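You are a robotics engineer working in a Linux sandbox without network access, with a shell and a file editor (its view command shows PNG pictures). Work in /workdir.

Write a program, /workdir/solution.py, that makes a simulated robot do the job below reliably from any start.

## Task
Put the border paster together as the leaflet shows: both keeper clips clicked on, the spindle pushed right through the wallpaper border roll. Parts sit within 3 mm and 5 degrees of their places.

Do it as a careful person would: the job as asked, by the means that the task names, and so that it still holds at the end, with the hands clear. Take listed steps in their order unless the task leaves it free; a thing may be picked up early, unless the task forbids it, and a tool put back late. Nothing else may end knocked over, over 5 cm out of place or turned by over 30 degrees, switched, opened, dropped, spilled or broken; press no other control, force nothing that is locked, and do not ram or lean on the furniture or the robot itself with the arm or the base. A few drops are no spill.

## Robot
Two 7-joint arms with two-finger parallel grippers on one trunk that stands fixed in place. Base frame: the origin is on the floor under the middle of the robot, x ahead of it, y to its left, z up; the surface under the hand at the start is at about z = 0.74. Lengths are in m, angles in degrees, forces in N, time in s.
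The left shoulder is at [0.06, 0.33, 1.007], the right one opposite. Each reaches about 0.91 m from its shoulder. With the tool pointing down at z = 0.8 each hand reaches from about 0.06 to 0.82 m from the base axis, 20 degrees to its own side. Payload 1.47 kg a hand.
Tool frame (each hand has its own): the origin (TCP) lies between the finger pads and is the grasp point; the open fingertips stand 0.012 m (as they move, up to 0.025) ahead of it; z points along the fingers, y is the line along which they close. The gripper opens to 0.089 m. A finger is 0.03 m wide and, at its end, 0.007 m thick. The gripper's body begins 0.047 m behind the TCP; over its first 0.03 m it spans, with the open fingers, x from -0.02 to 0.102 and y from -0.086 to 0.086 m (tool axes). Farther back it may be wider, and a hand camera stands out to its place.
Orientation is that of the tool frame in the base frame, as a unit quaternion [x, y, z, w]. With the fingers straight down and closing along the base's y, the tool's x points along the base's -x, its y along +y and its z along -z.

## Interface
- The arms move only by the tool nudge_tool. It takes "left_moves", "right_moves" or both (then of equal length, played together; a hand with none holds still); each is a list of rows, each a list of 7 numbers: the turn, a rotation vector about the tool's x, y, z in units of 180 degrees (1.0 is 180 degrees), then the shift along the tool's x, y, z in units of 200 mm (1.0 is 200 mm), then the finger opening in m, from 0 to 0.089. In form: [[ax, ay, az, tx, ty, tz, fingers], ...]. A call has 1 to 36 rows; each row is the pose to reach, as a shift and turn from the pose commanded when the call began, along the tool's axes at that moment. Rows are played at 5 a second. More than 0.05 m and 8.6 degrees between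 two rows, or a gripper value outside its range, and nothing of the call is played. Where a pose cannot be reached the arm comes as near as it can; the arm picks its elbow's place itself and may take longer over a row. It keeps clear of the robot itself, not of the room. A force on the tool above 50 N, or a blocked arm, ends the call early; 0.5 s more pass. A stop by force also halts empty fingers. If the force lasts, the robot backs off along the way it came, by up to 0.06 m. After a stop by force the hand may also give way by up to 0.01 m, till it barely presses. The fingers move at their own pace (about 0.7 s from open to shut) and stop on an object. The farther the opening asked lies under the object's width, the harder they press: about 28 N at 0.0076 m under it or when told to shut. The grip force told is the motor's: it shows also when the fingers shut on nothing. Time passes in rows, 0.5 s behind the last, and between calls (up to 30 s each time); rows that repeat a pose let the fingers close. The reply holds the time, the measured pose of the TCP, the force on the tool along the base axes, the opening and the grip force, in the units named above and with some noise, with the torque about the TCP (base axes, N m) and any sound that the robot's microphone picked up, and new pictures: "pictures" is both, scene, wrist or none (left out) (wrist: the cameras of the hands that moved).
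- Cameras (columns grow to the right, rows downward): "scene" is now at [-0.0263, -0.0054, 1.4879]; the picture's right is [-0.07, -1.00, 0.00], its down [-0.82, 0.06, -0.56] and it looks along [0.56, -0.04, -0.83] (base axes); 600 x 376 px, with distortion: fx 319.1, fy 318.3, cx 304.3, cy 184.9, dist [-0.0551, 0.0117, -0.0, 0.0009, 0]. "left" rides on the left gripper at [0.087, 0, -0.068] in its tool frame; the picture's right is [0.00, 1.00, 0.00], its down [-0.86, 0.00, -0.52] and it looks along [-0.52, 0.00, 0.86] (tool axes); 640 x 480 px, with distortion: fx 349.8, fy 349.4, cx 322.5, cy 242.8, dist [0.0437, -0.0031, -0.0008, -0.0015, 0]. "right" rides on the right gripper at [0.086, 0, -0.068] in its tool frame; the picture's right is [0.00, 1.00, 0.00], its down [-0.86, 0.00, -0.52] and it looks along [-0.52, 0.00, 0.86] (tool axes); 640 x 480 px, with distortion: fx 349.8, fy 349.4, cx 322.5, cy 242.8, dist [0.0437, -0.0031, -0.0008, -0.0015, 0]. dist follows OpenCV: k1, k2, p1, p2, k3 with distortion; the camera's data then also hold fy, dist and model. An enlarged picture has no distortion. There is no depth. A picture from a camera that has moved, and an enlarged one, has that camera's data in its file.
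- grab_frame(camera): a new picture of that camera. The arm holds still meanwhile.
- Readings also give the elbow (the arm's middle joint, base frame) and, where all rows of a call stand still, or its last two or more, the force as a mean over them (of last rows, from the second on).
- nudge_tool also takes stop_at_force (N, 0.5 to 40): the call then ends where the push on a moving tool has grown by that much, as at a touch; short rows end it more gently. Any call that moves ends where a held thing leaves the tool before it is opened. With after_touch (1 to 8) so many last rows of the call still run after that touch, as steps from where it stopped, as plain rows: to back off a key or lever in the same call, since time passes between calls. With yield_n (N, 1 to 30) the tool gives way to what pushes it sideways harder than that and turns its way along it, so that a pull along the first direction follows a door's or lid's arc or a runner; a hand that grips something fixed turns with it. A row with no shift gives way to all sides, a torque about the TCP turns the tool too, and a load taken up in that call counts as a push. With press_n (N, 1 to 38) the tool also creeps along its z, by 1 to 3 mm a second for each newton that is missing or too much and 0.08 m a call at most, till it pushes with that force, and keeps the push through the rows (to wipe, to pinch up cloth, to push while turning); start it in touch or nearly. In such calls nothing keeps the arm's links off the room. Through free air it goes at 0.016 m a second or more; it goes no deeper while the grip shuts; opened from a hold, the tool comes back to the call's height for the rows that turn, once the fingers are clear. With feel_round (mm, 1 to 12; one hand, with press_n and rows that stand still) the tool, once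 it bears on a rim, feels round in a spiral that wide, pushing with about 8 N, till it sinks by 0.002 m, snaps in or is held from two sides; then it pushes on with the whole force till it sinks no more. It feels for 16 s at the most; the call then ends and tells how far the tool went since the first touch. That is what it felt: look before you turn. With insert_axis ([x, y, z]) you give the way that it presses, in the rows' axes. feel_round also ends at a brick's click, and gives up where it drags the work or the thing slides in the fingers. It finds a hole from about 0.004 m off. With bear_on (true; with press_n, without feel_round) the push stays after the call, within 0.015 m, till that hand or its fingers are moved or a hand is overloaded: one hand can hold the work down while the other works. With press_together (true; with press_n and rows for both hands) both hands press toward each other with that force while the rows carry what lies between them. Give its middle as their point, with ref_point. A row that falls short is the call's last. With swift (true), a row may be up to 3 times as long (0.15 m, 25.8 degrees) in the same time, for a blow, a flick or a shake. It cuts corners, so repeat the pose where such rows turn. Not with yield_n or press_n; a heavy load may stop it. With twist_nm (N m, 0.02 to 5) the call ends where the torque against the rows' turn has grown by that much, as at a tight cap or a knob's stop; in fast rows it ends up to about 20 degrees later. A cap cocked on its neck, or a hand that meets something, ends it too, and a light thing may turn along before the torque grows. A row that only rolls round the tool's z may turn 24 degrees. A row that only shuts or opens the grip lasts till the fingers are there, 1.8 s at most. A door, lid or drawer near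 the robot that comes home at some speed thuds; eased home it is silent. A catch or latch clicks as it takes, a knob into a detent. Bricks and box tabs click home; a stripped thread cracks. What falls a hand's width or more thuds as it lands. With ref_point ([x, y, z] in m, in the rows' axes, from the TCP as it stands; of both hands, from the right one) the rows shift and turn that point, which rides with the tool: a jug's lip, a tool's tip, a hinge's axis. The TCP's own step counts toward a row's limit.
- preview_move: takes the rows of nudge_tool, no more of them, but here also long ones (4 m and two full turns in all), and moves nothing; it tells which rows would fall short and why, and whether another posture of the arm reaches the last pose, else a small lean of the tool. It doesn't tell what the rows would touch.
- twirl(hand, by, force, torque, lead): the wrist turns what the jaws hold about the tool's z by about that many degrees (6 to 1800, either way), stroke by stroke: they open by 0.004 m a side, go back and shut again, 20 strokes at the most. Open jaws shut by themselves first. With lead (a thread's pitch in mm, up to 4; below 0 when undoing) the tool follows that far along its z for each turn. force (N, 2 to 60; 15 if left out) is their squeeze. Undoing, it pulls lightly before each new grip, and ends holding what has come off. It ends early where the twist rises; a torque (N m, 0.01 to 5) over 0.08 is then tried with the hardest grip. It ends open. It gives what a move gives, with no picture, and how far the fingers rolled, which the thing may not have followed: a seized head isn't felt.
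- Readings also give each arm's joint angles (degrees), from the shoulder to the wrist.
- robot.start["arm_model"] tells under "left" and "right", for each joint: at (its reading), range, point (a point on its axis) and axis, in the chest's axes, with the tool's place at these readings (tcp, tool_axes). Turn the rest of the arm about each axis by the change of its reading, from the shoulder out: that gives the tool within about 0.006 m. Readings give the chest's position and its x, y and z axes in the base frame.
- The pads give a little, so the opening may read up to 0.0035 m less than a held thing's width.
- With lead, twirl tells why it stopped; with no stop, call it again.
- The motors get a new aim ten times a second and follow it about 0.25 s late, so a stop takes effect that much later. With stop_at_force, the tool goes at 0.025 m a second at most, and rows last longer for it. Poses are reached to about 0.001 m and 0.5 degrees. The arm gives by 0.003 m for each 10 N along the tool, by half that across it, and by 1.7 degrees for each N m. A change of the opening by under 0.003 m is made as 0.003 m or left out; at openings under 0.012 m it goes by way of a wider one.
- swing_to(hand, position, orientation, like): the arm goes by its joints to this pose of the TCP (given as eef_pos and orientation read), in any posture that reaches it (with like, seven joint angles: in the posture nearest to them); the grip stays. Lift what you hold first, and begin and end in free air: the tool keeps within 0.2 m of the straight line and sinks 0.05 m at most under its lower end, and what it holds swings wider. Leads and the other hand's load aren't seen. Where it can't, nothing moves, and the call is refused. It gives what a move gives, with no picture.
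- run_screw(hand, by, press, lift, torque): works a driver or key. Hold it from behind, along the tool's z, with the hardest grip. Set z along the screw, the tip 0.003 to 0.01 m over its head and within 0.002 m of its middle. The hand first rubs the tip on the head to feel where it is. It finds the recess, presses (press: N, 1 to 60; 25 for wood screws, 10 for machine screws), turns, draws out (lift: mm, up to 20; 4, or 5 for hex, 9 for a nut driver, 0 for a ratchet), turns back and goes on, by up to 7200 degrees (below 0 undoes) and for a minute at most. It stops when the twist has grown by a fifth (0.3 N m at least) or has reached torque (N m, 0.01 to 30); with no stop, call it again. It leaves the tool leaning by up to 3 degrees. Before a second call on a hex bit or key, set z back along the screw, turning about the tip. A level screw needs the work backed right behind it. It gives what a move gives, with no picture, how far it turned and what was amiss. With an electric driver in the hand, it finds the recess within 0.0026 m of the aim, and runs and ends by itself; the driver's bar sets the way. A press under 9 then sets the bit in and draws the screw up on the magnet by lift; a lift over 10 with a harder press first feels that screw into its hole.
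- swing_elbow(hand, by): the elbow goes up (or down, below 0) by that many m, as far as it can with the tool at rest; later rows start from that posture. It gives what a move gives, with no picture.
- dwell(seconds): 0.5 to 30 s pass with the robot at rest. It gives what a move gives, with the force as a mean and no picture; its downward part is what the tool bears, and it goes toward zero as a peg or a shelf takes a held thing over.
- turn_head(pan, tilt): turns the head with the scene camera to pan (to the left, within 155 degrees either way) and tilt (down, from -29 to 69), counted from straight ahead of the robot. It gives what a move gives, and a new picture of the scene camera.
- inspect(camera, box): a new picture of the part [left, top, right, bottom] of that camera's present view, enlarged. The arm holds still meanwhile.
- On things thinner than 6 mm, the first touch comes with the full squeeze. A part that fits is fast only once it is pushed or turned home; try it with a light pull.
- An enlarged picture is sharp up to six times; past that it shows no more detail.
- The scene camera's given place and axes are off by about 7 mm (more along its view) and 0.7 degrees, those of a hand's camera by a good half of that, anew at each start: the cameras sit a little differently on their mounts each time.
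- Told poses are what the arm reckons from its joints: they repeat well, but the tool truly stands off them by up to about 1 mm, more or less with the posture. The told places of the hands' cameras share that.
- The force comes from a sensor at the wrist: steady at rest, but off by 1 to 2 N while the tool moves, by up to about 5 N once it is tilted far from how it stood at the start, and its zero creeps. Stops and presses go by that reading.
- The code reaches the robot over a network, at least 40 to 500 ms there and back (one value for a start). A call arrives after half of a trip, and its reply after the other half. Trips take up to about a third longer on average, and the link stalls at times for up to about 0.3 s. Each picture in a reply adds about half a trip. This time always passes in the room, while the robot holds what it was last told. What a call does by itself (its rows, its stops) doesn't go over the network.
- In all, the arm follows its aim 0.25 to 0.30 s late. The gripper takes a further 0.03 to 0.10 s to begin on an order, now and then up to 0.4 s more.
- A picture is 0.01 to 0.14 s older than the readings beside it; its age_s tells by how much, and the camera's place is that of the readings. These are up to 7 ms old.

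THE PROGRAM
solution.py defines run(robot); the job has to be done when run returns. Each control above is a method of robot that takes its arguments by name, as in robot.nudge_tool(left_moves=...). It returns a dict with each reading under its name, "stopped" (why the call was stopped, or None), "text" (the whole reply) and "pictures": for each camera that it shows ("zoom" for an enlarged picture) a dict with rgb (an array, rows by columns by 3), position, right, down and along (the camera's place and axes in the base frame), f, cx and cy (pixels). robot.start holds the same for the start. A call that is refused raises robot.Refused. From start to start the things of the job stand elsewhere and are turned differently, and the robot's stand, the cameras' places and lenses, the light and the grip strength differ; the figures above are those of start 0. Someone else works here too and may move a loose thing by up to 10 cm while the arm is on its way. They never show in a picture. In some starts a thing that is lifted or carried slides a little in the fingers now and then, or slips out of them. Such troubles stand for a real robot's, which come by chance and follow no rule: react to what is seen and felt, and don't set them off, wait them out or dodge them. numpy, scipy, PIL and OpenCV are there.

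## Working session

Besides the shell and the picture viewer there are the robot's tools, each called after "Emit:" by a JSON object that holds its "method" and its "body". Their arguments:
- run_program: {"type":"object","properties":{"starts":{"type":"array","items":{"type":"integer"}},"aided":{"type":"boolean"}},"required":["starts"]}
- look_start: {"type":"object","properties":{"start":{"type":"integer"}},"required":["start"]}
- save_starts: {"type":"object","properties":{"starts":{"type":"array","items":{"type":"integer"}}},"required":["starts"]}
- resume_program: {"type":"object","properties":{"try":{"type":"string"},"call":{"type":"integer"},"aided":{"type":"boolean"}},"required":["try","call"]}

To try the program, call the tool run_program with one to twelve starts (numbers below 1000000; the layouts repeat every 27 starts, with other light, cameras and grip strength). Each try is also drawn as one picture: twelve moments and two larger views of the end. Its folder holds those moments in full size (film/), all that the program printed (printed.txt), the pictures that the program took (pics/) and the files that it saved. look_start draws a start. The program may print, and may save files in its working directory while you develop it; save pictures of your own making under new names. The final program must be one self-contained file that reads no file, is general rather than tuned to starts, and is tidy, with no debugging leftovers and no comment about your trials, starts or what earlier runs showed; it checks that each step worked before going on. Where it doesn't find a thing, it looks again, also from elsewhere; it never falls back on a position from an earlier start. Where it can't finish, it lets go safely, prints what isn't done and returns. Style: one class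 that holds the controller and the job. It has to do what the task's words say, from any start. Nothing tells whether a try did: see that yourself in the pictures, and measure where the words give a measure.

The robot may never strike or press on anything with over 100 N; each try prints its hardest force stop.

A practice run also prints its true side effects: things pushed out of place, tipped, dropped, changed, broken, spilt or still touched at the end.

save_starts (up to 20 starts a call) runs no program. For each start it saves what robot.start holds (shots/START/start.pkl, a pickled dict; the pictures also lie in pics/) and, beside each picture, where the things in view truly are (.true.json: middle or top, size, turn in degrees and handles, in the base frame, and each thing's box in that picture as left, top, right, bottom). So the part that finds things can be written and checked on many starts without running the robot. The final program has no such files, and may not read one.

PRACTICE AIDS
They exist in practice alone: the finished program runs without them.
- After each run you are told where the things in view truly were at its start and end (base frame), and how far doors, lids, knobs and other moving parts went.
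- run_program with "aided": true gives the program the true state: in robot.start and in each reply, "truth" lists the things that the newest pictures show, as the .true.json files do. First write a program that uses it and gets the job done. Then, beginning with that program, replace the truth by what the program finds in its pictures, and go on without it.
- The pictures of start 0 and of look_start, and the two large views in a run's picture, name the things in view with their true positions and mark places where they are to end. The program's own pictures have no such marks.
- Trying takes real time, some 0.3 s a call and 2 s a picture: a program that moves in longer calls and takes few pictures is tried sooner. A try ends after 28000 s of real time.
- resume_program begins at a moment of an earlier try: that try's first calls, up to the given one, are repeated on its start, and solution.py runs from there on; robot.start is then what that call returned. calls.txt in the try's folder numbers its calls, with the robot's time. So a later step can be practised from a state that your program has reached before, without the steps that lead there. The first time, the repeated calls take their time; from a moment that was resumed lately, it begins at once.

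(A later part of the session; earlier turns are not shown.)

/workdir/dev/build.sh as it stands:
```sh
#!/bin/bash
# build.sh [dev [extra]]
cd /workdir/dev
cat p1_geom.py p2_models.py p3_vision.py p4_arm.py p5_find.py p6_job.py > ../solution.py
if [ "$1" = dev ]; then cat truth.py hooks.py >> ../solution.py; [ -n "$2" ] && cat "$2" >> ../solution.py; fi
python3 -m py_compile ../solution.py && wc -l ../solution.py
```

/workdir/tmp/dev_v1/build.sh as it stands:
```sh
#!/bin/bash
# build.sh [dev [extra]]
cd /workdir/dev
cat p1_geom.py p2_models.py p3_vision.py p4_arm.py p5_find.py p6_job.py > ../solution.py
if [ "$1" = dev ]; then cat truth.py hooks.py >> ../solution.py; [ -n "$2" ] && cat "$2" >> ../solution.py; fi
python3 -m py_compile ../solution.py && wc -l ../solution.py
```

```bash
cd /workdir && cat dev/p6_job.py | sed -n 700,970p; cat dev/hooks.py; cat dev/lg.sh
```

```text
        high = self.hover(plan, SPINDLE_RUN)
        self.feel_to(hand, self.held_at(plan.place, high - 0.01, SPINDLE_RUN), self.held_at(plan.place, 0, SPINDLE_RUN),
                     step=5 * MM)
        self.measure_frame(self.measure_held())
        knob, self.unloaded, out, give = shift(x=0.095), self.force(hand), SPINDLE_RUN, np.zeros(3)
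        steer, reached = np.zeros(2), SPINDLE_RUN
        for aside in ((0, 0), (0, 0), (1.3, 0), (-1.3, 0), (2.6, 0), (-2.6, 0), (0, 1), (0, -1), (0, 0), (0.7, 0), (-0.7, 0)):
            pitch, yaw = steer + np.array(aside) * (1 if reached == SPINDLE_RUN else 0.4)
            place = shift(*plan.place[:3, 3]) @ knob @ turn("y", pitch) @ turn("z", yaw) @ inverse(knob) @ at(plan.place, 0)
            for goal in [goal for goal in (0.15, 0.1, 0.05, 0.03, 0.01, -0.001) if goal < out - 0.001]:
                way = [self.held_at(shift(*give) @ place, 0, far) for far in (out, goal)]
                short, out = self.feel_to(hand, *way, step=3 * MM, force=7), goal
                give += (self.force(hand) - self.unloaded) @ self.frame.pose[:3, :3] * [0, 0.12 * MM, 0.25 * MM]
                if short > 4 * MM:
                    break
            self.measure_frame(self.measure_held())
            out = (inverse(self.frame.pose @ plan.place) @ thing.pose)[0, 3]
            # A spindle that twice stops just short of home has its knob against the wall.
            if out < 1.5 * MM or max(out, reached) < 4.5 * MM:
                return
            if out < reached - 0.02 or out < 4.5 * MM:
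                steer, reached = np.array([pitch, yaw]), out
            out, give = min(out + 0.01, SPINDLE_RUN), give * [0, 0, 0.5]
            self.feel_to(hand, self.held_at(shift(*give) @ place, 0, out), force=10)
        self.feel_to(hand, self.held_at(place, 0, SPINDLE_RUN), force=10)
        raise RuntimeError("the spindle does not go through")

    def is_seen_at(self, thing, place, views):
        """Whether pictures show a part at this place in the frame. In doubt it is looked at from other sides too."""
        for bearing in (120, -120, None):
            if views:
                self.measure_frame(views[-1])
                pose, others = self.frame.pose @ place, self.others(thing.name)
                fit = fit_edges(views, thing.kind.shape, pose, [3 * DEG] * 3 + [2 * MM] * 3, 3 * MM, screens_of(others))
                if (fit.share > 0.5 and colour_share(views, thing.kind, pose, others) > 0.3
                        and self.is_at(thing.kind, fit.pose, place, 3 * MM, 5)):
                    return True
            view = bearing and self.look_at((self.frame.pose @ place)[:3, 3], bearing, 60, 0.24)
            views = views + [view] if view else views
        return False

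    def check_fitted(self, thing):
        if not self.is_seen_at(thing, thing.place, [self.look(self.active)]):
            self.set_place(thing, None)
            self.lose(thing)
            raise RuntimeError(f"the {thing.name} did not stay at its place")

    def fit_part(self, thing, place):
        plan = self.take(thing.name, lambda thing: self.plan_fitting(thing, place))
        self.lift()
        (self.push_through if thing.name == "spindle" else self.lower_in)(plan)
        self.set_place(thing, plan.place)
        self.let_go(plan.put.gap)

    # ------------------------------------------------------------ making room

    def can_be_righted(self, thing):
        """Whether a tumbled part could be set upright on the spot."""
        lie = shift(*thing.pose[:2, 3]) @ laid(thing.kind, FACES[0], self.table + TUMBLE_DROP)
        return self.plan(thing, [(0, lie @ turn("z", yaw)) for yaw in range(0, 360, 45)], self.way_up)

    def clear_way(self, thing, place):
        """Moves the part, or one that hems it in, so that it can be fitted. Returns whether that was possible."""
        floor = self.table + TUMBLE_DROP * is_tumbled(thing)
        options = [(thing, resting(thing.kind, floor)[0], lambda: self.plan_fitting(thing, place))]
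        if not next(self.picks(thing), None):
            options += [(other, resting(other.kind, self.table)[0], lambda: next(self.picks(thing), None))
                        for other in self.loose() if other.kind.pinches and other.name not in ("frame", thing.name)
                        and np.linalg.norm((other.pose - thing.pose)[:2, 3]) < 0.2
                        and next(self.picks(thing, but=[other.name]), None)]
        # What cannot be set upright at once goes by way of another face, or first comes out into the open as it lies.
        if is_tumbled(thing):
            lies = [laid(thing.kind, face, floor) for face in (FACES[2:3] if thing.name == "wiper" else FACES[1:])]
            options += [(thing, lie, lambda: self.can_be_righted(thing)) for lie in lies[:2]]
            options += [(thing, lie, lambda: True) for lie in lies[::-1]]
        for moved, lie, helps in options:
            pose = self.helpful_pose(moved, lie, helps)
            if pose is not None:
                self.set_aside(moved, pose)
                return True
        return False

    def plan_handover(self, thing):
        """A plan for one hand to hold a part up by an end, with the grip of the other hand on its other end; or None."""
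        def offset(grip):
            """How far along the part a square grip lies."""
            return inverse(grip)[0, 3] * (abs(grip[0, 0]) > 0.99)

        for giver, taker in (HANDS, HANDS[::-1]):
            meeting = meeting_pose(thing.pose, -np.sign(self.arms[taker].points[0, 1]), self.table + 0.22)
            picks = [pick for pick in self.picks(thing) if pick.hand == giver and abs(offset(pick.grip)) > 0.025]
            plan = self.plan(thing, [(0, meeting)], lambda tool: [tool], picks)
            for _, pinch, grip in grips(thing.kind, meeting) if plan else ():
                if pinch.axis == 1 and offset(grip) * offset(plan.grip) < 0 and abs(offset(grip) - offset(plan.grip)) > 0.07:
                    tool = meeting @ inverse(grip)
                    if self.stance(taker, [tool, tool @ shift(z=-0.09)], pinch, PICK_GAPS, np.zeros((0, 3))):
                        plan.next = SimpleNamespace(hand=taker, name=thing.name, pinch=pinch, grip=grip)
                        return plan
        return None

    def hand_over(self, thing):
        """Sets a wiper that lies on its side upright, which takes both hands. Returns whether that was done."""
        if thing.name != "wiper" or not is_tumbled(thing) or not self.plan_handover(thing):
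            return False
        first = self.take(thing.name, self.plan_handover)
        second, cloud = first.next, self.cloud()
        stances = (self.best_stance(second.hand, alike(thing.kind, pose), self.way_up, second.grip, second.pinch, PUT_GAPS, cloud)
                   for pose in self.free_poses(thing, resting(thing.kind, self.table)[0]))
        second.pick = next(filter(None, stances), None)
        if second.pick is None:
            raise RuntimeError(f"found no spot for the {thing.name}")
        self.lift()
        self.travel(first.hand, first.put.tool, first.put.joints)
        self.measure_held()
        tool, self.active = thing.pose @ inverse(second.grip), None
        self.travel(second.hand, tool @ shift(z=-0.09))
        self.set_opening(second.hand, second.pinch.width + PICK_GAPS[0])
        has_hold = self.feel_to(second.hand, tool) < 4 * MM and self.close_on(second.hand, second.pinch)
        self.held, self.active = (second, first.hand) if has_hold else (first, second.hand)
        self.set_opening(self.active, 0.045)
        self.glide(self.active, self.aims[self.active] @ shift(z=-0.09), 0.02)
        if not has_hold:
            raise RuntimeError(f"the other hand missed the {thing.name}")
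        self.set_down(second.pick.pose, second.pick.joints)
        return True

    def plan_drag(self, pinch, path):
        """A hand and grip to drag the frame along a path given in its own axes, or None."""
        poses = [self.frame.pose @ step for step in path]
        cloud = self.cloud([name for name, thing in self.things.items() if thing.place is not None or name == "frame"])
        choices = [grip for _, choice, grip in grips(self.frame.kind, poses[0]) if choice is pinch]
        for grip, hand in itertools.product(choices[:6], HANDS):
            tools = [pose @ inverse(grip) for pose in poses]
            pick = self.stance(hand, self.way_up(tools[0]), pinch, PICK_GAPS[1:], self.cloud(["frame"]))
            joints = pick and pick.joints
            for tool in tools + self.way_up(tools[-1]):
                if leeway(self.arms[hand], joints) < 10 or self.room(tool, hand_boxes(0.03, pinch.width), cloud) < 5 * MM:
                    break
                joints = solve_joints(self.arms[hand], tool, joints)
            else:
                pick.pose = poses[0]
                return SimpleNamespace(hand=hand, name="frame", pinch=pinch, grip=grip, pick=pick)
        return None

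    def choose_drag(self, steps):
        """The shortest drag after which the places of these steps can all be got at."""
        start = self.frame.pose
        cloud = self.cloud([name for name, thing in self.things.items() if thing.place is not None or name == "frame"])
        cloud = cloud[np.linalg.norm(cloud[:, :2] - start[:2, 3], axis=1) < 0.4][::2]
        body = np.array([[(-92, -1, -10), (92, 106, 115)]]) * MM
        pinches = [pinch for pinch in self.frame.kind.pinches if self.plan_drag(pinch, [np.eye(4)])]
        for pinch, path in itertools.islice(drags(pinches), 1000):
            if self.on_worktop(apply(start @ path[-1], self.frame.kind.shape.corners)) and all(
                    room_in(body, apply(inverse(start @ step), cloud)) > 0.01 for step in path[::-1]):
                self.move_frame_to(start @ path[-1])
                is_helpful = all(self.has_access(kind, place) for kind, place in steps[::-1])
                self.move_frame_to(start)
                if is_helpful and self.plan_drag(pinch, path):
                    return pinch, path
        raise RuntimeError("found no better spot for the frame")

    def drag_frame(self, steps):
        pinch, path = self.choose_drag(steps)
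        plan = self.take("frame", lambda frame: self.plan_drag(pinch, path))
        tools = [self.frame.pose @ step @ inverse(plan.grip) for step in path]
        self.play(plan.hand, [pose for a, b in zip(tools, tools[1:]) for pose in between(a, b, 3 * MM)])
        self.move_frame_to(self.tool(plan.hand) @ plan.grip)
        self.let_go(plan.pick.gap)
        self.observe(self.look(plan.hand), "frame")

    # ------------------------------------------------------------ the steps

    def advance(self, steps):
        """Does one thing toward the first of the steps. Returns whether that step is done."""
        kind, place = steps[0]
        if not self.search("frame"):
            raise RuntimeError("the frame is nowhere to be seen")
        for thing in self.fitted():
            if np.allclose(thing.place[:3, 3], place[:3, 3]):
                self.check_fitted(thing)
                return True
        # A part that was lost over its place may have dropped right into it.
        for thing in self.loose():
            if thing.kind is kind and thing.lost and np.linalg.norm((thing.pose - self.frame.pose @ place)[:2, 3]) < 0.02:
                if self.is_seen_at(thing, place, []):
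                    self.note(thing.name, self.frame.pose @ place, thing.view)
                    if kind.name != "clip" or thing.was_fitted:
                        self.set_place(thing, place)
                        return True
        names = [name for name, sort in self.roster.items()
                 if sort is kind and (name not in self.things or self.things[name].place is None)]
        if not any([self.search(name) for name in names]):
            raise RuntimeError(f"the {kind.name} is nowhere to be seen")
        # The frame is moved only when that is needed, and before the loose roll lies in it.
        ahead = steps[:2] if kind.name == "roll" else steps[:1]
        if not all(self.has_access(*step) for step in ahead):
            self.drag_frame(ahead)
            return False
        parts = [thing for thing in self.loose() if thing.kind is kind and not thing.lost]
        parts = [thing for thing in parts if self.is_in_frame(thing)] or parts
        plans = [plan for plan in (self.plan_fitting(thing, place) for thing in parts if not is_tumbled(thing)) if plan]
        if plans:
            self.fit_part(self.things[min(plans, key=lambda plan: plan.cost).name], place)
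        elif not any(self.hand_over(thing) or self.clear_way(thing, place) for thing in parts):
            for thing in parts:
                thing.lost = True
            raise RuntimeError(f"found no way to take the {kind.name}")
        return False

    def put_back(self):
        """Returns what the hand holds to where it was taken from. What sticks fast is let go where it is."""
        held = self.held
        if held and held.name != "frame" and self.feel_to(held.hand, raised(self.aims[held.hand], 0.03), force=8) < 5 * MM:
            self.set_down(held.pick.pose, held.pick.joints)
        elif held:
            self.ease(held.hand)
            self.let_go(PUT_GAPS[-1])

    def attempt(self, action, *arguments):
        """Runs an action. Returns its result, or None after a setback."""
        try:
            return action(*arguments) or False
        except (RuntimeError, self.robot.Refused) as setback:
            print(f"Setback: {setback}.")
            return None

    def prepare(self):
        if "frame" not in self.things:
            self.find_frame()
        for hand in HANDS[::-1]:
            if self.mounts[hand] is CAMERA_MOUNT and self.search("frame"):
                self.calibrate(hand)
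        self.survey()
        return True

    def work(self, steps):
        """Does the steps in their order. Returns those that are left."""
        tries = 0
        while steps and tries < 14:
            tries += 1
            outcome = None if self.attempt(self.put_back) is None else self.attempt(self.advance, steps)
            if outcome:
                steps, tries = steps[1:], 0
            elif outcome is None:
                # Whatever went wrong may have shifted the frame, so it is looked at anew.
                self.frame.lost = True
        return steps

    def run(self):
        steps = [(self.kinds[name], place) for name, place in make_steps()]
        if any(self.attempt(self.prepare) for _ in range(3)):
            steps = self.work(steps)
        self.finish(steps)

    def finish(self, steps):
        """Frees the hands and tells how things stand."""
        if self.attempt(self.put_back) is None and self.held:
            self.attempt(self.let_go, PUT_GAPS[0])
        if self.active:
            self.attempt(self.park, self.active)
        print("Not done: " + ", ".join(kind.name for kind, _ in steps) if steps else "The paster is put together.")


def run(robot):
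    PasterJob(robot).run()


# ================= development hooks =================
import pickle, time, traceback
np.set_printoptions(precision=2, suppress=True, linewidth=220)
LOG = open('log.txt', 'w'); VIEWS = []; JOB = None
def log(*a):
    print(f"[{JOB.state['time']:.0f}]" if JOB else '', *a, file=LOG, flush=True)
def err6(A, B):
    e = untwist(inverse(A) @ B); return np.r_[e[3:] / MM, e[:3] / DEG].round(1).tolist()
class Spy:
    def __init__(s, robot): s.r = robot; s.start = robot.start; s.Refused = robot.Refused; s.n = 0; s.truth = robot.start.get('truth'); s.snap = True
    def __getattr__(s, name):
        def call(**k):
            try: r = getattr(s.r, name)(**k)
            except s.r.Refused as e: log('   REFUSED', name, str(e)[:200]); raise
            s.n += 1
            if r.get('truth'): s.truth = r['truth']
            h = k.get('hand') or ('left' if 'left_moves' in k else 'right')
            if r.get('stopped') and 'as much as was asked' not in r['stopped'] and 'feel_round' not in k: log(f'   #{s.n} stop', r['stopped'][:90], r[h + '_contact_force'])
            for l in r['text'].split('\n'):
                if 'sound' in l or 'heard' in l or 'microphone' in l: log(f'   #{s.n}', l[:120])
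            return r
        return call
def wrap(name, before=None, after=None):
    f = getattr(PasterJob, name)
    def g(self, *a, **k):
        if before: before(self, *a, **k)
        r = f(self, *a, **k)
        if after: after(self, r, *a, **k)
        return r
    setattr(PasterJob, name, g)
def a_look(self, v, hand, *a, **k):
    v.n = self.robot.n
    VIEWS.append(dict(n=v.n, hand=hand, pose=v.pose, tool=v.tool, doubt=v.doubt, tint=v.tint, g=self.opening(hand), table=self.table, truth=self.robot.truth, held=self.held and (self.held.name, self.held.grip.copy()),
                      before={n: (t.kind.name, t.pose.copy(), t.lost, t.place is not None) for n, t in self.things.items()}))
def note(self):
    if VIEWS: VIEWS[-1]['after'] = {n: (t.kind.name, t.pose.copy(), t.lost, t.place is not None) for n, t in self.things.items()}
wrap('look', after=a_look)
def terr(self, t):
    tr = self.robot.truth
    if not tr: return ''
    c = [T for n, T, _ in true_poses(tr if isinstance(tr, list) else tr['things']) if n == t.kind.name]
    if not c: return '?'
    T = min(c, key=lambda T: np.linalg.norm((T - t.pose)[:3, 3])); return ((t.pose - T)[:3, 3] / MM).round().astype(int).tolist()
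def b_dis(s, views, names, earlier=()): s.known = {n: t for n, t in s.things.items() if not t.lost}
def a_dis(s, r, views, names, earlier=()):
    note(s); new = [f"{n}{terr(s, t)}" for n, t in s.things.items() if not t.lost and s.known.get(n) is not t]
    un = [n for n in s.unfound() if n in names and n not in ('pot', 'leaflet')]
    if new: log(f'  #{s.robot.n} discover', 'new', *new, 'unfound', un)
wrap('discover', before=b_dis, after=a_dis)
def a_obs(s, r, v, wanted=None, earlier=()):
    b = VIEWS[-1]['before']
    moved = [f"{n}{np.linalg.norm((b[n][1] - t.pose)[:3, 3]) * 1000:.0f}" for n, t in s.things.items() if n in b and np.linalg.norm((b[n][1] - t.pose)[:3, 3]) > 0.004]
    e = terr(s, s.things[wanted]) if wanted in s.things else ''
    if moved or e == '?' or (e and max(map(abs, e)) > 1): log(f'  #{v.n} observe', wanted, e, 'moved', *moved)
wrap('observe', after=a_obs)
wrap('calibrate', after=lambda s, r, h: log('mount', h, err6(CAMERA_MOUNT, s.mounts[h]), 'table', round(s.table, 4), 'frame', s.frame.pose[:3, 3] / MM, round(heading(s.frame.pose[:, 0]), 2), terr(s, s.frame)))
wrap('fit_part', before=lambda s, t, p: log('STEP', t.name, f'#{s.robot.n}'))
wrap('set_aside', before=lambda s, t, p: log('ASIDE', t.name, f'#{s.robot.n}', (p[:3, 3] / MM).round(), round(heading(p[:, 0]))))
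wrap('choose_drag', after=lambda s, r, st: log('DRAG', f'#{s.robot.n}', r[0].point / MM, err6(np.eye(4), r[1][-1])))
wrap('drag_frame', after=lambda s, r, st: log('  dragged', s.frame.pose[:3, 3] / MM, round(heading(s.frame.pose[:, 0]), 2), terr(s, s.frame)))
wrap('search', before=lambda s, n: n in s.unfound() and log('SEARCH', n, f'#{s.robot.n}'))
def a_take(s, p, *a):
    z = p.pick.tool[:3, 2]; log(f'  took {p.hand} cost {getattr(p, "cost", 0):.1f} tilt {angle(z, np.array([0, 0, -1.])):.0f} gaps {p.pick.gap*1000:.0f}/{p.put.gap*1000 if hasattr(p, "put") else 0:.0f} g {s.opening(p.hand)*1000:.1f} F {s.state[p.hand+"_grip_force"]} q {p.pick.joints.round().astype(int).tolist()}')
wrap('take', after=a_take)
def lag(s, hand): return ((s.tool(hand) - s.aims[hand])[:3, 3] @ s.frame.pose[:3, :3] / MM).round(1).tolist()
def a_round(s, r, hand, force): log(f'   #{s.robot.n} ROUND', [l[-32:] for l in s.state['text'].split('\n') if 'first touch' in l], (s.state['stopped'] or '')[30:80])
wrap('feel_round', after=a_round)
wrap('press_till_snap', after=lambda s, r, h: log(f'   #{s.robot.n} press', r, s.state[h + '_contact_force'], 'lag', lag(s, h)))
wrap('ease', after=lambda s, r, h: log(f'   #{s.robot.n} eased', s.state[h + '_contact_force']))
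_play = PasterJob.play
def play(s, hand, poses, **o):
    r = _play(s, hand, poses, **o)
    if s.held and s.held.name == 'frame': log(f'   #{s.robot.n} dragplay', len(poses), s.state[hand + '_contact_force'], s.state[hand + '_ft_torque'], 'lag', err6(s.aims[hand], s.tool(hand)))
    return r
PasterJob.play = play
def snapshot(s, steps):
    d = {k: v for k, v in vars(s).items() if k not in ('robot', 'state', 'known')}
    d['things'] = {n: SimpleNamespace(**{**vars(t), 'kind': SimpleNamespace(name=t.kind.name), 'view': SimpleNamespace(**{**vars(t.view), 'layers': {}, 'free': None})}) for n, t in s.things.items()}
    d['kinds'] = None; d['roster'] = {n: SimpleNamespace(name=k.name) for n, k in s.roster.items()}
    if SNAP: pickle.dump((d, len(steps), [h for h in HANDS if s.mounts[h] is CAMERA_MOUNT]), open(f'state_{s.robot.n}.pkl', 'wb'))
SNAP = True
wrap('advance', before=lambda s, st: any(np.allclose(t.place[:3, 3], st[0][1][:3, 3]) for t in s.fitted()) or snapshot(s, st))
RESUME = None
def resumed(robot):
    d, n, _ = pickle.load(open(RESUME, 'rb')); job = PasterJob.__new__(PasterJob); vars(job).update(d)
    job.robot, job.state, job.kinds = robot, robot.start, make_kinds()
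    job.roster = {k: job.kinds[v.name] for k, v in job.roster.items()}
    for t in job.things.values(): t.kind = job.kinds[t.kind.name]
    job.frame.kind.shape.riders = [(p.kind.shape, p.place) for p in job.fitted()]
    job.left = [(job.kinds[name], place) for name, place in make_steps()][-n:]
    return job
def a_feel(s, r, hand, *a, **k):
    if s.state['stopped'] or r > 0.002: log(f'   #{s.robot.n} feel', k.get('force', 6), 'stop' if s.state['stopped'] else 'ran', f'short {r * 1000:.1f}', s.state[hand + '_contact_force'])
wrap('feel_to', after=a_feel)
_fh = fit_held
def fit_held(view, kind, grip, things, *a):
    f = _fh(view, kind, grip, things, *a); e = err6(view.tool @ shift(z=0.01), f.pose @ inverse(grip) @ shift(z=0.01))
    JOB.lastheld = f"#{view.n} held {f.share:.2f}/{f.count} slid {[e[0], e[2], e[4]]}"; return f
wrap('measure_held', after=lambda s, r: note(s))
def b_mf(s, v): s.f0 = s.frame.pose.copy()
def a_mf(s, r, v):
    note(s); h = s.held; e = err6(s.f0, s.frame.pose)
    if h: log(' ', s.lastheld, *(['frame', e] if max(map(abs, e)) > 0.6 else []), 'off', err6(s.frame.pose @ h.place, s.things[h.name].pose) if hasattr(h, 'place') else '', 'lag', lag(s, h.hand))
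wrap('measure_frame', before=b_mf, after=a_mf)
_fe = fit_edges
def fit_edges(*a, **k):
    global LASTFIT
    LASTFIT = _fe(*a, **k); return LASTFIT
wrap('is_seen_at', after=lambda s, r, t, p, v: log(f'  #{s.robot.n}', 'fitted' if r else 'NOTSEEN', f'{LASTFIT.share:.2f}/{LASTFIT.count}', err6(s.frame.pose @ p, LASTFIT.pose), 'true', terr(s, t)))
_ft = find_tumbled
def find_tumbled(views, kind, *a):
    t0 = time.process_time(); f = _ft(views, kind, *a); tr = [(t['centre'], t['yaw'], t.get('tilt')) for n, T, t in true_poses(JOB.robot.truth or []) if n == kind.name]
    log(f'  #{JOB.robot.n} TUMBLED', kind.name, f and f'{f.pose[:3, 3].round(3).tolist()} yaw {heading(f.pose[:, 0]):.0f} tilt {angle(f.pose[:3, 2], np.array([0, 0, 1.])):.0f} slope {f.pose[2, 0]:.2f} {f.share:.2f}/{f.count}', 'true', tr, f'{time.process_time() - t0:.0f}s')
    return f
_print = print
def print(*a, **k):
    _print(*a, **k)
    if 'file' not in k: log('PRINT', *a)
def run(robot):
    global JOB
    JOB = resumed(Spy(robot)) if RESUME else PasterJob(Spy(robot)); t0 = time.process_time()
    try: MAIN(JOB)
    except Exception: log(traceback.format_exc()); _print('CRASH')
    import resource; log('END cpu', round(time.process_time() - t0), 'MB', resource.getrusage(0).ru_maxrss // 1024)
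    pickle.dump([{k: x for k, x in v.items() if k != 'view'} for v in VIEWS], open('views.pkl', 'wb'))
MAIN = lambda job: job.finish(job.work(job.left)) if RESUME else job.run()
def watch(s, v):
    tr = s.robot.truth
    if not tr or v.doubt != SHARP: return
    for n, T, t in true_poses(tr):
        c = [x for x in s.things.values() if x.kind.name == n]
        if len(c) == s.kinds[n].count and n != 'leaflet' and not (s.held and s.things[s.held.name].kind.name == n):
            d = min(np.linalg.norm((x.pose - T)[:3, 3]) for x in c)
            key = (n, tuple((T[:3, 3] * 100).round()))
            if d > 0.012 and key not in SEEN: SEEN.add(key); log(f'  #{v.n} TRUTH', n, f'is {d * 1000:.0f} off, at', t['centre'], t['yaw'], t.get('tilt'))
SEEN = set()
wrap('look', after=lambda s, v, h: watch(s, v))
#!/bin/bash
# lg.sh RUN [from-pattern [lines]] : log, shortened
f=/workdir/runs/$1/log.txt
if [ -n "$2" ]; then grep -m1 -A${3:-40} -- "$2" $f | cut -c1-190; else grep -E "PRINT|TRUTH|TUMBLED|DROP|ASIDE|DRAG|drag|SEARCH|END|REFUSED|Error|stop stopped" $f | cut -c1-170; fi
```

```bash
cd /workdir && dev/build.sh dev drop.py
```

```text
2334 ../solution.py
```

Emit:
{"method": "run_program", "body": {"starts": [135,137,139,141], "aided": true}}

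```text
start 135: the program ran to its end; ended at 1104 s after 536 calls; force stops 0; side effects: none; picture: runs/022_start135/film.png
truly, at the start (base frame, m): paster frame middle [0.479, -0.029, 0.791], turned -90.0 degrees; paste trough middle [0.508, -0.27, 0.756], turned 106.0 degrees; white bearing block middle [0.605, -0.265, 0.752], turned -82.0 degrees; blue bearing block middle [0.499, -0.167, 0.757], turned -81.0 degrees; white bearing block middle [0.696, -0.265, 0.752], turned 118.0 degrees; blue bearing block middle [0.39, -0.359, 0.757], turned 50.0 degrees; ribbed paste roller middle [0.31, 0.046, 0.762], turned -81.0 degrees; press roller middle [0.427, 0.252, 0.772], turned -78.0 degrees; guide rod middle [0.588, 0.287, 0.75], turned 26.0 degrees; roll spindle middle [0.546, 0.269, 0.772], turned -78.0 degrees; wiper bar middle [0.312, -0.15, 0.75], turned 73.0 degrees; wallpaper border roll middle [0.593, -0.464, 0.766], turned -18.0 degrees; keeper clip middle [0.322, -0.306, 0.746], turned 105.0 degrees; keeper clip middle [0.45, -0.431, 0.746], turned -107.0 degrees; roller rest middle [0.452, 0.257, 0.758], turned -78.0 degrees; leaflet middle [0.758, 0.011, 0.873], turned -85.0 degrees
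truly, at the end (base frame, m): paster frame middle [0.479, -0.029, 0.791], turned -90.0 degrees; paste trough middle [0.445, -0.029, 0.764], turned -90.0 degrees; blue bearing block middle [0.444, -0.107, 0.817], turned 90.0 degrees; white bearing block middle [0.445, -0.107, 0.788], turned -90.0 degrees; blue bearing block middle [0.444, 0.048, 0.817], turned -90.0 degrees; ribbed paste roller middle [0.445, -0.03, 0.792], turned 90.0 degrees; press roller middle [0.444, -0.029, 0.826], turned 90.0 degrees; guide rod middle [0.495, -0.029, 0.8], turned -90.0 degrees; roll spindle middle [0.547, -0.036, 0.784], turned -90.0 degrees; wiper bar middle [0.396, -0.03, 0.796], turned -90.0 degrees; wallpaper border roll middle [0.548, -0.028, 0.785], turned -90.0 degrees; keeper clip middle [0.444, 0.048, 0.84], turned 90.0 degrees; keeper clip middle [0.444, -0.108, 0.84], turned -90.0 degrees; yellow tester pot middle [0.445, -0.56, 0.755], turned -60.0 degrees; green mailer left inner wall middle [0.386, -0.676, 0.741], turned to -0.0 degrees (shut 90.0, open 0.0); green mailer left wall top middle [0.386, -0.705, 0.741], turned to -0.0 degrees (shut 90.0, open 0.0)
truly, parts that move: green mailer left inner wall turns from 90 (shut) to 0 (open) degrees: -0 at the start, -0 to -0 on the way, -0 at the end; green mailer left wall top turns from 90 (shut) to 0 (open) degrees: -0 at the start, -0 to -0 on the way, -0 at the end
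Setback: the trough slipped out of the fingers.
Setback: the trough slipped out of the fingers.
Setback: the white block 1 slipped out of the fingers.
Setback: the blue block 2 slipped out of the fingers.
Setback: the clip 1 slipped out of the fingers.
Setback: the clip 1 is upside down.
The paster is put together.

start 137: the program ran to its end; ended at 516 s after 206 calls; force stops 0; side effects: none; picture: runs/022_start137/film.png
truly, at the start (base frame, m): paster frame middle [0.417, -0.071, 0.791], turned -90.0 degrees; paste trough middle [0.477, -0.268, 0.756], turned -94.0 degrees; white bearing block middle [0.391, -0.199, 0.752], turned -32.0 degrees; blue bearing block middle [0.369, 0.059, 0.757], turned -81.0 degrees; white bearing block middle [0.25, 0.072, 0.752], turned 175.0 degrees; blue bearing block middle [0.345, -0.511, 0.757], turned 16.0 degrees; ribbed paste roller middle [0.272, 0.249, 0.772], turned -107.0 degrees; press roller middle [0.339, 0.228, 0.772], turned -107.0 degrees; guide rod middle [0.551, 0.133, 0.747], turned 84.0 degrees; roll spindle middle [0.452, 0.186, 0.772], turned -107.0 degrees; wiper bar middle [0.386, -0.385, 0.75], turned -2.0 degrees; wallpaper border roll middle [0.504, -0.489, 0.766], turned -58.0 degrees; keeper clip middle [0.272, -0.211, 0.746], turned 172.0 degrees; keeper clip middle [0.32, -0.339, 0.746], turned 99.0 degrees; roller rest middle [0.363, 0.221, 0.758], turned -107.0 degrees; leaflet middle [0.73, 0.019, 0.873], turned -101.0 degrees
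truly, at the end (base frame, m): paster frame middle [0.417, -0.071, 0.791], turned -90.0 degrees; paste trough middle [0.381, -0.071, 0.764], turned 90.0 degrees; white bearing block middle [0.382, -0.149, 0.788], turned 90.0 degrees; blue bearing block middle [0.437, -0.13, 0.765], turned 97.0 degrees; white bearing block middle [0.381, 0.007, 0.788], turned 90.0 degrees; blue bearing block middle [0.206, -0.094, 0.749], turned 80.0 degrees; ribbed paste roller middle [0.381, -0.072, 0.792], turned 90.0 degrees; press roller middle [0.339, 0.228, 0.772], turned -107.0 degrees; guide rod middle [0.551, 0.133, 0.747], turned 84.0 degrees; roll spindle middle [0.452, 0.186, 0.772], turned -107.0 degrees; wiper bar middle [0.386, -0.385, 0.75], turned -2.0 degrees; wallpaper border roll middle [0.504, -0.489, 0.766], turned -58.0 degrees; keeper clip middle [0.272, -0.211, 0.746], turned 172.0 degrees; keeper clip middle [0.32, -0.339, 0.746], turned 99.0 degrees; leaflet middle [0.73, 0.019, 0.873], turned -101.0 degrees; white work shorts middle [0.466, 0.728, 0.773], its own corners (two of the hem, then the upper outer ends) [[0.418, 0.738, 0.741], [0.424, 0.621, 0.741], [0.533, 0.606, 0.745], [0.558, 0.755, 0.743]], the middle of its top edge [0.487, 0.651, 0.741], 18% lying open
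truly, parts that move: green mailer left inner wall turns from 90 (shut) to 0 (open) degrees: -0 at the start, -0 to -0 on the way, -0 at the end
Setback: the blue block 2 slipped out of the fingers.
Setback: the blue block 1 slipped out of the fingers.
Setback: found no way to take the blue block.
Setback: found no way to take the blue block.
Setback: found no way to take the blue block.
CRASH

start 139: the program ran to its end; ended at 1310 s after 637 calls; force stops 0; side effects: none; picture: runs/022_start139/film.png
truly, at the start (base frame, m): paster frame middle [0.524, -0.049, 0.791], turned -103.0 degrees; paste trough middle [0.335, -0.5, 0.756], turned -137.0 degrees; white bearing block middle [0.355, -0.218, 0.752], turned 157.0 degrees; blue bearing block middle [0.343, -0.129, 0.757], turned -55.0 degrees; white bearing block middle [0.335, 0.111, 0.752], turned 180.0 degrees; blue bearing block middle [0.353, 0.038, 0.757], turned 113.0 degrees; ribbed paste roller middle [0.314, 0.294, 0.772], turned -107.0 degrees; press roller middle [0.381, 0.273, 0.772], turned -107.0 degrees; guide rod middle [0.612, 0.178, 0.747], turned -92.0 degrees; roll spindle middle [0.493, 0.231, 0.772], turned -107.0 degrees; wiper bar middle [0.574, -0.234, 0.75], turned 0.0 degrees; wallpaper border roll middle [0.553, -0.484, 0.766], turned 25.0 degrees; keeper clip middle [0.404, -0.311, 0.746], turned 172.0 degrees; keeper clip middle [0.427, -0.385, 0.746], turned -94.0 degrees; roller rest middle [0.404, 0.266, 0.758], turned -107.0 degrees; leaflet middle [0.791, -0.049, 0.873], turned -91.0 degrees
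truly, at the end (base frame, m): paster frame middle [0.523, -0.05, 0.791], turned -103.0 degrees; paste trough middle [0.489, -0.042, 0.764], turned -103.0 degrees; white bearing block middle [0.472, -0.118, 0.788], turned 77.0 degrees; blue bearing block middle [0.507, 0.034, 0.817], turned 77.0 degrees; blue bearing block middle [0.472, -0.118, 0.817], turned -103.0 degrees; ribbed paste roller middle [0.49, -0.042, 0.792], turned 77.0 degrees; press roller middle [0.49, -0.043, 0.826], turned -103.0 degrees; guide rod middle [0.612, 0.178, 0.747], turned -92.0 degrees; roll spindle middle [0.311, 0.283, 0.772], turned -107.0 degrees; wiper bar middle [0.544, -0.094, 0.796], turned 53.0 degrees; wallpaper border roll middle [0.553, -0.484, 0.766], turned 25.0 degrees; keeper clip middle [0.472, -0.118, 0.84], turned 77.0 degrees; keeper clip middle [0.506, 0.034, 0.84], turned -103.0 degrees; leaflet middle [0.791, -0.049, 0.873], turned -91.0 degrees; yellow tester pot middle [0.445, -0.56, 0.755], turned -60.0 degrees; green mailer left inner wall middle [0.386, -0.676, 0.741], turned to -0.0 degrees (shut 90.0, open 0.0)
truly, parts that move: green mailer left inner wall turns from 90 (shut) to 0 (open) degrees: -0 at the start, -0 to -0 on the way, -0 at the end
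Setback: the trough slipped out of the fingers.
Setback: the trough does not go into its place.
Setback: the paste roller slipped out of the fingers.
Setback: the blue block 1 slipped out of the fingers.
Setback: the press roller slipped out of the fingers.
Setback: the clip 2 slipped out of the fingers.
Setback: the clip 1 slipped out of the fingers.
Setback: the clip 2 is upside down.
Setback: the wiper slipped out of the fingers.
Setback: found no way to take the wiper.
Setback: the fingers missed the wiper.
Setback: the fingers missed the wiper.
Setback: the fingers missed the wiper.
CRASH

start 141: the program ran to its end; ended at 1148 s after 556 calls; force stops 0; side effects: none; picture: runs/022_start141/film.png
truly, at the start (base frame, m): paster frame middle [0.732, -0.006, 0.791], turned -95.0 degrees; paste trough middle [0.702, -0.23, 0.756], turned -90.0 degrees; white bearing block middle [0.614, -0.375, 0.752], turned -80.0 degrees; blue bearing block middle [0.495, -0.03, 0.757], turned -15.0 degrees; white bearing block middle [0.562, -0.066, 0.752], turned 53.0 degrees; blue bearing block middle [0.827, -0.251, 0.757], turned -77.0 degrees; ribbed paste roller middle [0.525, 0.245, 0.772], turned -86.0 degrees; press roller middle [0.595, 0.25, 0.772], turned -86.0 degrees; guide rod middle [0.686, 0.279, 0.753], turned -1.0 degrees; roll spindle middle [0.715, 0.251, 0.772], turned -86.0 degrees; wiper bar middle [0.763, -0.231, 0.75], turned -92.0 degrees; wallpaper border roll middle [0.743, -0.423, 0.766], turned -50.0 degrees; keeper clip middle [0.591, -0.24, 0.746], turned -41.0 degrees; keeper clip middle [0.528, -0.331, 0.746], turned -116.0 degrees; roller rest middle [0.62, 0.252, 0.758], turned -86.0 degrees
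truly, at the end (base frame, m): paster frame middle [0.719, -0.014, 0.791], turned -108.0 degrees; paste trough middle [0.685, -0.003, 0.764], turned 72.0 degrees; white bearing block middle [0.661, -0.077, 0.788], turned 72.0 degrees; blue bearing block middle [0.71, 0.071, 0.817], turned -108.0 degrees; white bearing block middle [0.71, 0.071, 0.788], turned 72.0 degrees; blue bearing block middle [0.661, -0.077, 0.817], turned -108.0 degrees; ribbed paste roller middle [0.685, -0.004, 0.792], turned -108.0 degrees; press roller middle [0.686, -0.004, 0.826], turned -108.0 degrees; guide rod middle [0.735, -0.014, 0.809], turned -109.0 degrees; roll spindle middle [0.781, -0.042, 0.784], turned -108.0 degrees; wiper bar middle [0.639, 0.011, 0.796], turned 72.0 degrees; wallpaper border roll middle [0.783, -0.035, 0.785], turned 72.0 degrees; keeper clip middle [0.661, -0.077, 0.84], turned -108.0 degrees; keeper clip middle [0.71, 0.071, 0.84], turned -108.0 degrees; green mailer left front ear middle [0.515, -0.745, 0.741], turned to -0.0 degrees (shut 90.0, open 0.0); green mailer left inner wall middle [0.586, -0.676, 0.741], turned to -0.0 degrees (shut 90.0, open 0.0)
truly, parts that move: green mailer left front ear turns from 90 (shut) to 0 (open) degrees: -0 at the start, -0 to -0 on the way, -0 at the end; green mailer left inner wall turns from 90 (shut) to 0 (open) degrees: -0 at the start, -0 to -0 on the way, -0 at the end
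Setback: the trough slipped out of the fingers.
Setback: the white block 1 slipped out of the fingers.
Setback: the white block 2 slipped out of the fingers.
Setback: the white block 1 slipped out of the fingers.
Setback: the clip 2 slipped out of the fingers.
Setback: the rod slipped out of the fingers.
The paster is put together.
```

```bash
cd /workdir && dev/lg.sh 022_start141 'STEP rod' 70
```

```text
[964] STEP rod #472
[978]    REFUSED swing_to it found no way there; nothing moved
[994]   took right cost 4.9 tilt 30 gaps 24/5 g 13.6 F 27.0 q [42, 67, 0, 47, 31, 50, -69]
[1000] DROP rod #483 0.98
[1003] PRINT Setback: the rod slipped out of the fingers.
[1003] SEARCH frame #485
[1008]   #488 TRUTH rod is 69 off, at [0.749, -0.001, 0.809] -95.0 60
[1018]   #492 fitted 0.57/189 [0.2, -0.8, 0.1, 0.2, -0.5, -0.3] true [-5, 0, -69]
[1018] SEARCH roll #492
[1024] DRAG #495 [78. 60. 64.] [7.5, -12.9, 0.0, 0.0, 0.0, -15.0]
[1045]   took right cost 0.0 tilt 15 gaps 13/0 g 12.0 F 27.2 q [20, 62, 0, 50, -8, 55, 29]
[1048]    #502 dragplay 14 [3.7, -2.0, 1.7] [-0.11, 0.28, 0.75] lag [2.5, 0.2, -0.9, 0.2, 0.1, -1.3]
[1052]   dragged [718.31 -14.04 740.77] -108.52 [-1, 0, 1]
[1052] STEP roll #506
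[1070]   took right cost 3.0 tilt 30 gaps 24/8 g 52.8 F 26.8 q [-4, 44, 0, 91, -44, 31, 82]
[1077]   #516 held 0.96/183 slid [0.1, -0.9, -0.2] off [0.8, -0.1, 98.9, 0.1, -0.1, -0.3] lag [0.0, -0.2, 0.3]
[1082]   #518 held 0.94/183 slid [0.0, -0.1, -0.1] off [0.4, -0.4, 20.1, -0.0, -0.3, 0.1] lag [0.5, 0.1, -0.2]
[1086]    #520 feel 6 ran short 3.8 [-1.2, -0.4, 3.5]
[1086]   #521 held 0.88/183 slid [0.0, 0.0, 0.1] off [-0.1, -0.1, 2.3, -0.1, -0.1, 0.1] lag [-0.3, -0.4, 3.8]
[1090]   #525 fitted 0.80/334 [-0.2, 0.1, 1.0, 0.0, -0.1, 0.2] true [0, 0, 0]
[1090] STEP spindle #525
[1109]   took right cost 3.0 tilt 0 gaps 24/8 g 21.6 F 27.1 q [45, 50, 0, 72, 0, 58, 131]
[1117]   #539 held 0.85/98 slid [0.2, -0.6, -0.6] off [192.1, -0.2, 81.9, 0.1, 0.2, 0.0] lag [0.1, -0.1, -0.1]
[1122]   #541 held 0.88/98 slid [0.1, -0.5, -0.2] off [192.3, -0.2, -0.0, 0.1, 0.2, 0.0] lag [0.4, -0.2, -0.3]
[1140]   #548 held 0.45/39 slid [-0.2, -0.0, 0.2] off [0.5, 0.5, 0.1, 0.1, 0.2, 0.2] lag [1.6, 0.9, 0.0]
[1144]   #552 fitted 0.90/55 [0.2, 0.1, -0.0, -0.0, 0.8, 0.1] true [1, 1, 1]
[1148] PRINT The paster is put together.
[1148] END cpu 413 MB 445
```

```bash
cd /workdir && dev/lg.sh 022_start137 'STEP blue' 60; echo; dev/lg.sh 022_start139 'STEP wiper' 70
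```

```text
[252] STEP blue block 2 #119
[284]   took right cost 0.9 tilt 0 gaps 24/8 g 18.7 F 27.9 q [-32, -2, 0, 156, 0, 26, -138]
[292] DROP blue block 2 #132 0.97
[295] PRINT Setback: the blue block 2 slipped out of the fingers.
[295] SEARCH frame #134
[299]   #137 TRUTH blue block is 194 off, at [0.206, -0.094, 0.749] 80.0 90
[307]   #141 NOTSEEN 0.31/636 [-0.2, 0.7, -0.2, 0.0, 1.6, -0.5] true [11, -68, -16]
[307] SEARCH blue block 2 #141
[311]   #143 observe blue block 2 [11, -68, -16] moved
[316]   #145 observe blue block 2 [11, -68, -16] moved
[322]   #148 observe blue block 2 [11, -68, -16] moved
[322]   #148 TUMBLED blue block [0.207, -0.094, 0.75] yaw 179 tilt 90 slope -1.00 0.65/496 true [([0.369, 0.059, 0.757], -81.0, 0), ([0.206, -0.094, 0.749], 80.0, 90)] 5s
[322] ASIDE blue block 1 #148 [ 506. -252.  757.] -90
[367]   took right cost 0.0 tilt 0 gaps 24/8 g 31.9 F 27.8 q [52, 22, 0, 123, 0, 35, 133]
[386] STEP blue block 1 #167
[398]   took right cost 0.9 tilt 0 gaps 24/8 g 18.7 F 27.8 q [10, 16, 0, 132, 0, 32, 11]
[403] DROP blue block 1 #176 0.5
[407] PRINT Setback: the blue block 1 slipped out of the fingers.
[407] SEARCH frame #178
[410]   #181 TRUTH blue block is 27 off, at [0.437, -0.13, 0.765] 97.0 0
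[410] SEARCH blue block 1 #181
[413]   #183 observe blue block 1 [7, 8, -24] moved
[417]   #185 observe blue block 1 [7, 8, -24] moved
[423]   #188 observe blue block 1 [7, 8, -24] moved
[423]   #188 TUMBLED blue block [0.437, -0.131, 0.765] yaw 97 tilt 1 slope -0.01 0.86/710 true [([0.437, -0.13, 0.765], 97.0, 0), ([0.206, -0.094, 0.749], 80.0, 90)] 7s
[423] PRINT Setback: found no way to take the blue block.
[423] SEARCH frame #188
[457] SEARCH blue block 1 #190
[469]   #197 TUMBLED blue block [0.437, -0.13, 0.765] yaw -83 tilt 1 slope 0.01 0.84/753 true [([0.437, -0.13, 0.765], 97.0, 0), ([0.206, -0.094, 0.749], 80.0, 90)] 7s
[469] PRINT Setback: found no way to take the blue block.
[469] SEARCH frame #197
[502] SEARCH blue block 1 #199
[505]   #201 observe blue block 1 [0, 0, 0] moved rod8
[516]   #206 TUMBLED blue block [0.437, -0.13, 0.765] yaw 97 tilt 1 slope -0.01 0.81/664 true [([0.437, -0.13, 0.765], 97.0, 0), ([0.206, -0.094, 0.749], 80.0, 90)] 7s
[516] PRINT Setback: found no way to take the blue block.
[516] Traceback (most recent call last):
  File "solution.py", line 2286, in run
    try: MAIN(JOB)
         ~~~~^^^^^
  File "solution.py", line 2290, in <lambda>
    MAIN = lambda job: job.finish(job.work(job.left)) if RESUME else job.run()
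                                                                     ~~~~~~~^^
  File "solution.py", line 2138, in run
    steps = self.work(steps)
  File "solution.py", line 2127, in work
    outcome = None if self.attempt(self.put_back) is None else self.attempt(self.advance, steps)
                                                               ~~~~~~~~~~~~^^^^^^^^^^^^^^^^^^^^^
  File "solution.py", line 2326, in attempt
    if sum(FAILS) > 4: raise KeyError('gave up')
                       ^^^^^^^^^^^^^^^^^^^^^^^^^
KeyError: 'gave up'

[516] END cpu 435 MB 455

[1043] STEP wiper #548
[1059]   took right cost 3.1 tilt 0 gaps 24/5 g 13.9 F 28.8 q [10, 27, 0, 116, 0, 37, 10]
[1065] DROP wiper #559 0.56
[1068] PRINT Setback: the wiper slipped out of the fingers.
[1068] SEARCH frame #561
[1068]    #562 stop stopped (right hand): the held thing left the tool; the commanded pose is now the measured [0.5, 0.6, 0.8]
[1077]   #566 TRUTH wiper is 74 off, at [0.539, -0.094, 0.798] 59.0 91
[1077] SEARCH wiper #566
[1079]   #568 observe wiper [-38, -28, -57] moved
[1082]   #570 observe wiper [-38, -28, -57] moved
[1088]   #573 observe wiper [-38, -28, -57] moved
[1088]   #573 TUMBLED wiper [0.539, -0.096, 0.799] yaw 59 tilt 90 slope -0.54 0.80/1103 true [([0.539, -0.094, 0.798], 59.0, 91)] 9s
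[1111]   #576 observe wiper [0, -2, 0] moved pot5
[1111] PRINT Setback: found no way to take the wiper.
[1111] SEARCH frame #576
[1128]   #579 observe frame [0, 0, 1] moved wiper5
[1143]   #583 observe wiper [2, 2, 5] moved
[1154]   #586 observe wiper [1, 0, 2] moved wiper4
[1163]   #589 observe wiper [1, 0, 2] moved
[1180] PRINT Setback: the fingers missed the wiper.
[1180] SEARCH frame #594
[1183] SEARCH wiper #597
[1185]   #599 observe wiper [-1, 0, 3] moved
[1189]   #601 observe wiper [-1, 0, 3] moved
[1195]   #604 observe wiper [-1, 0, 3] moved
[1195]   #604 TUMBLED wiper [0.541, -0.095, 0.798] yaw -123 tilt 89 slope 0.53 0.85/1103 true [([0.541, -0.094, 0.797], 57.0, 90)] 9s
[1235] PRINT Setback: the fingers missed the wiper.
[1235] SEARCH frame #612
[1238] SEARCH wiper #615
[1250]   #622 TUMBLED wiper [0.542, -0.095, 0.798] yaw -124 tilt 89 slope 0.53 0.86/1103 true [([0.542, -0.094, 0.797], 56.0, 90)] 8s
[1283]   #628 observe wiper [2, 0, 3] moved
[1293]   #631 observe wiper [2, 1, 3] moved
[1310] PRINT Setback: the fingers missed the wiper.
[1310] Traceback (most recent call last):
  File "solution.py", line 2286, in run
    try: MAIN(JOB)
         ~~~~^^^^^
  File "solution.py", line 2290, in <lambda>
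    MAIN = lambda job: job.finish(job.work(job.left)) if RESUME else job.run()
                                                                     ~~~~~~~^^
  File "solution.py", line 2138, in run
    steps = self.work(steps)
  File "solution.py", line 2127, in work
    outcome = None if self.attempt(self.put_back) is None else self.attempt(self.advance, steps)
                                                               ~~~~~~~~~~~~^^^^^^^^^^^^^^^^^^^^^
  File "solution.py", line 2326, in attempt
    if sum(FAILS) > 4: raise KeyError('gave up')
                       ^^^^^^^^^^^^^^^^^^^^^^^^^
KeyError: 'gave up'

[1310] END cpu 403 MB 446
```

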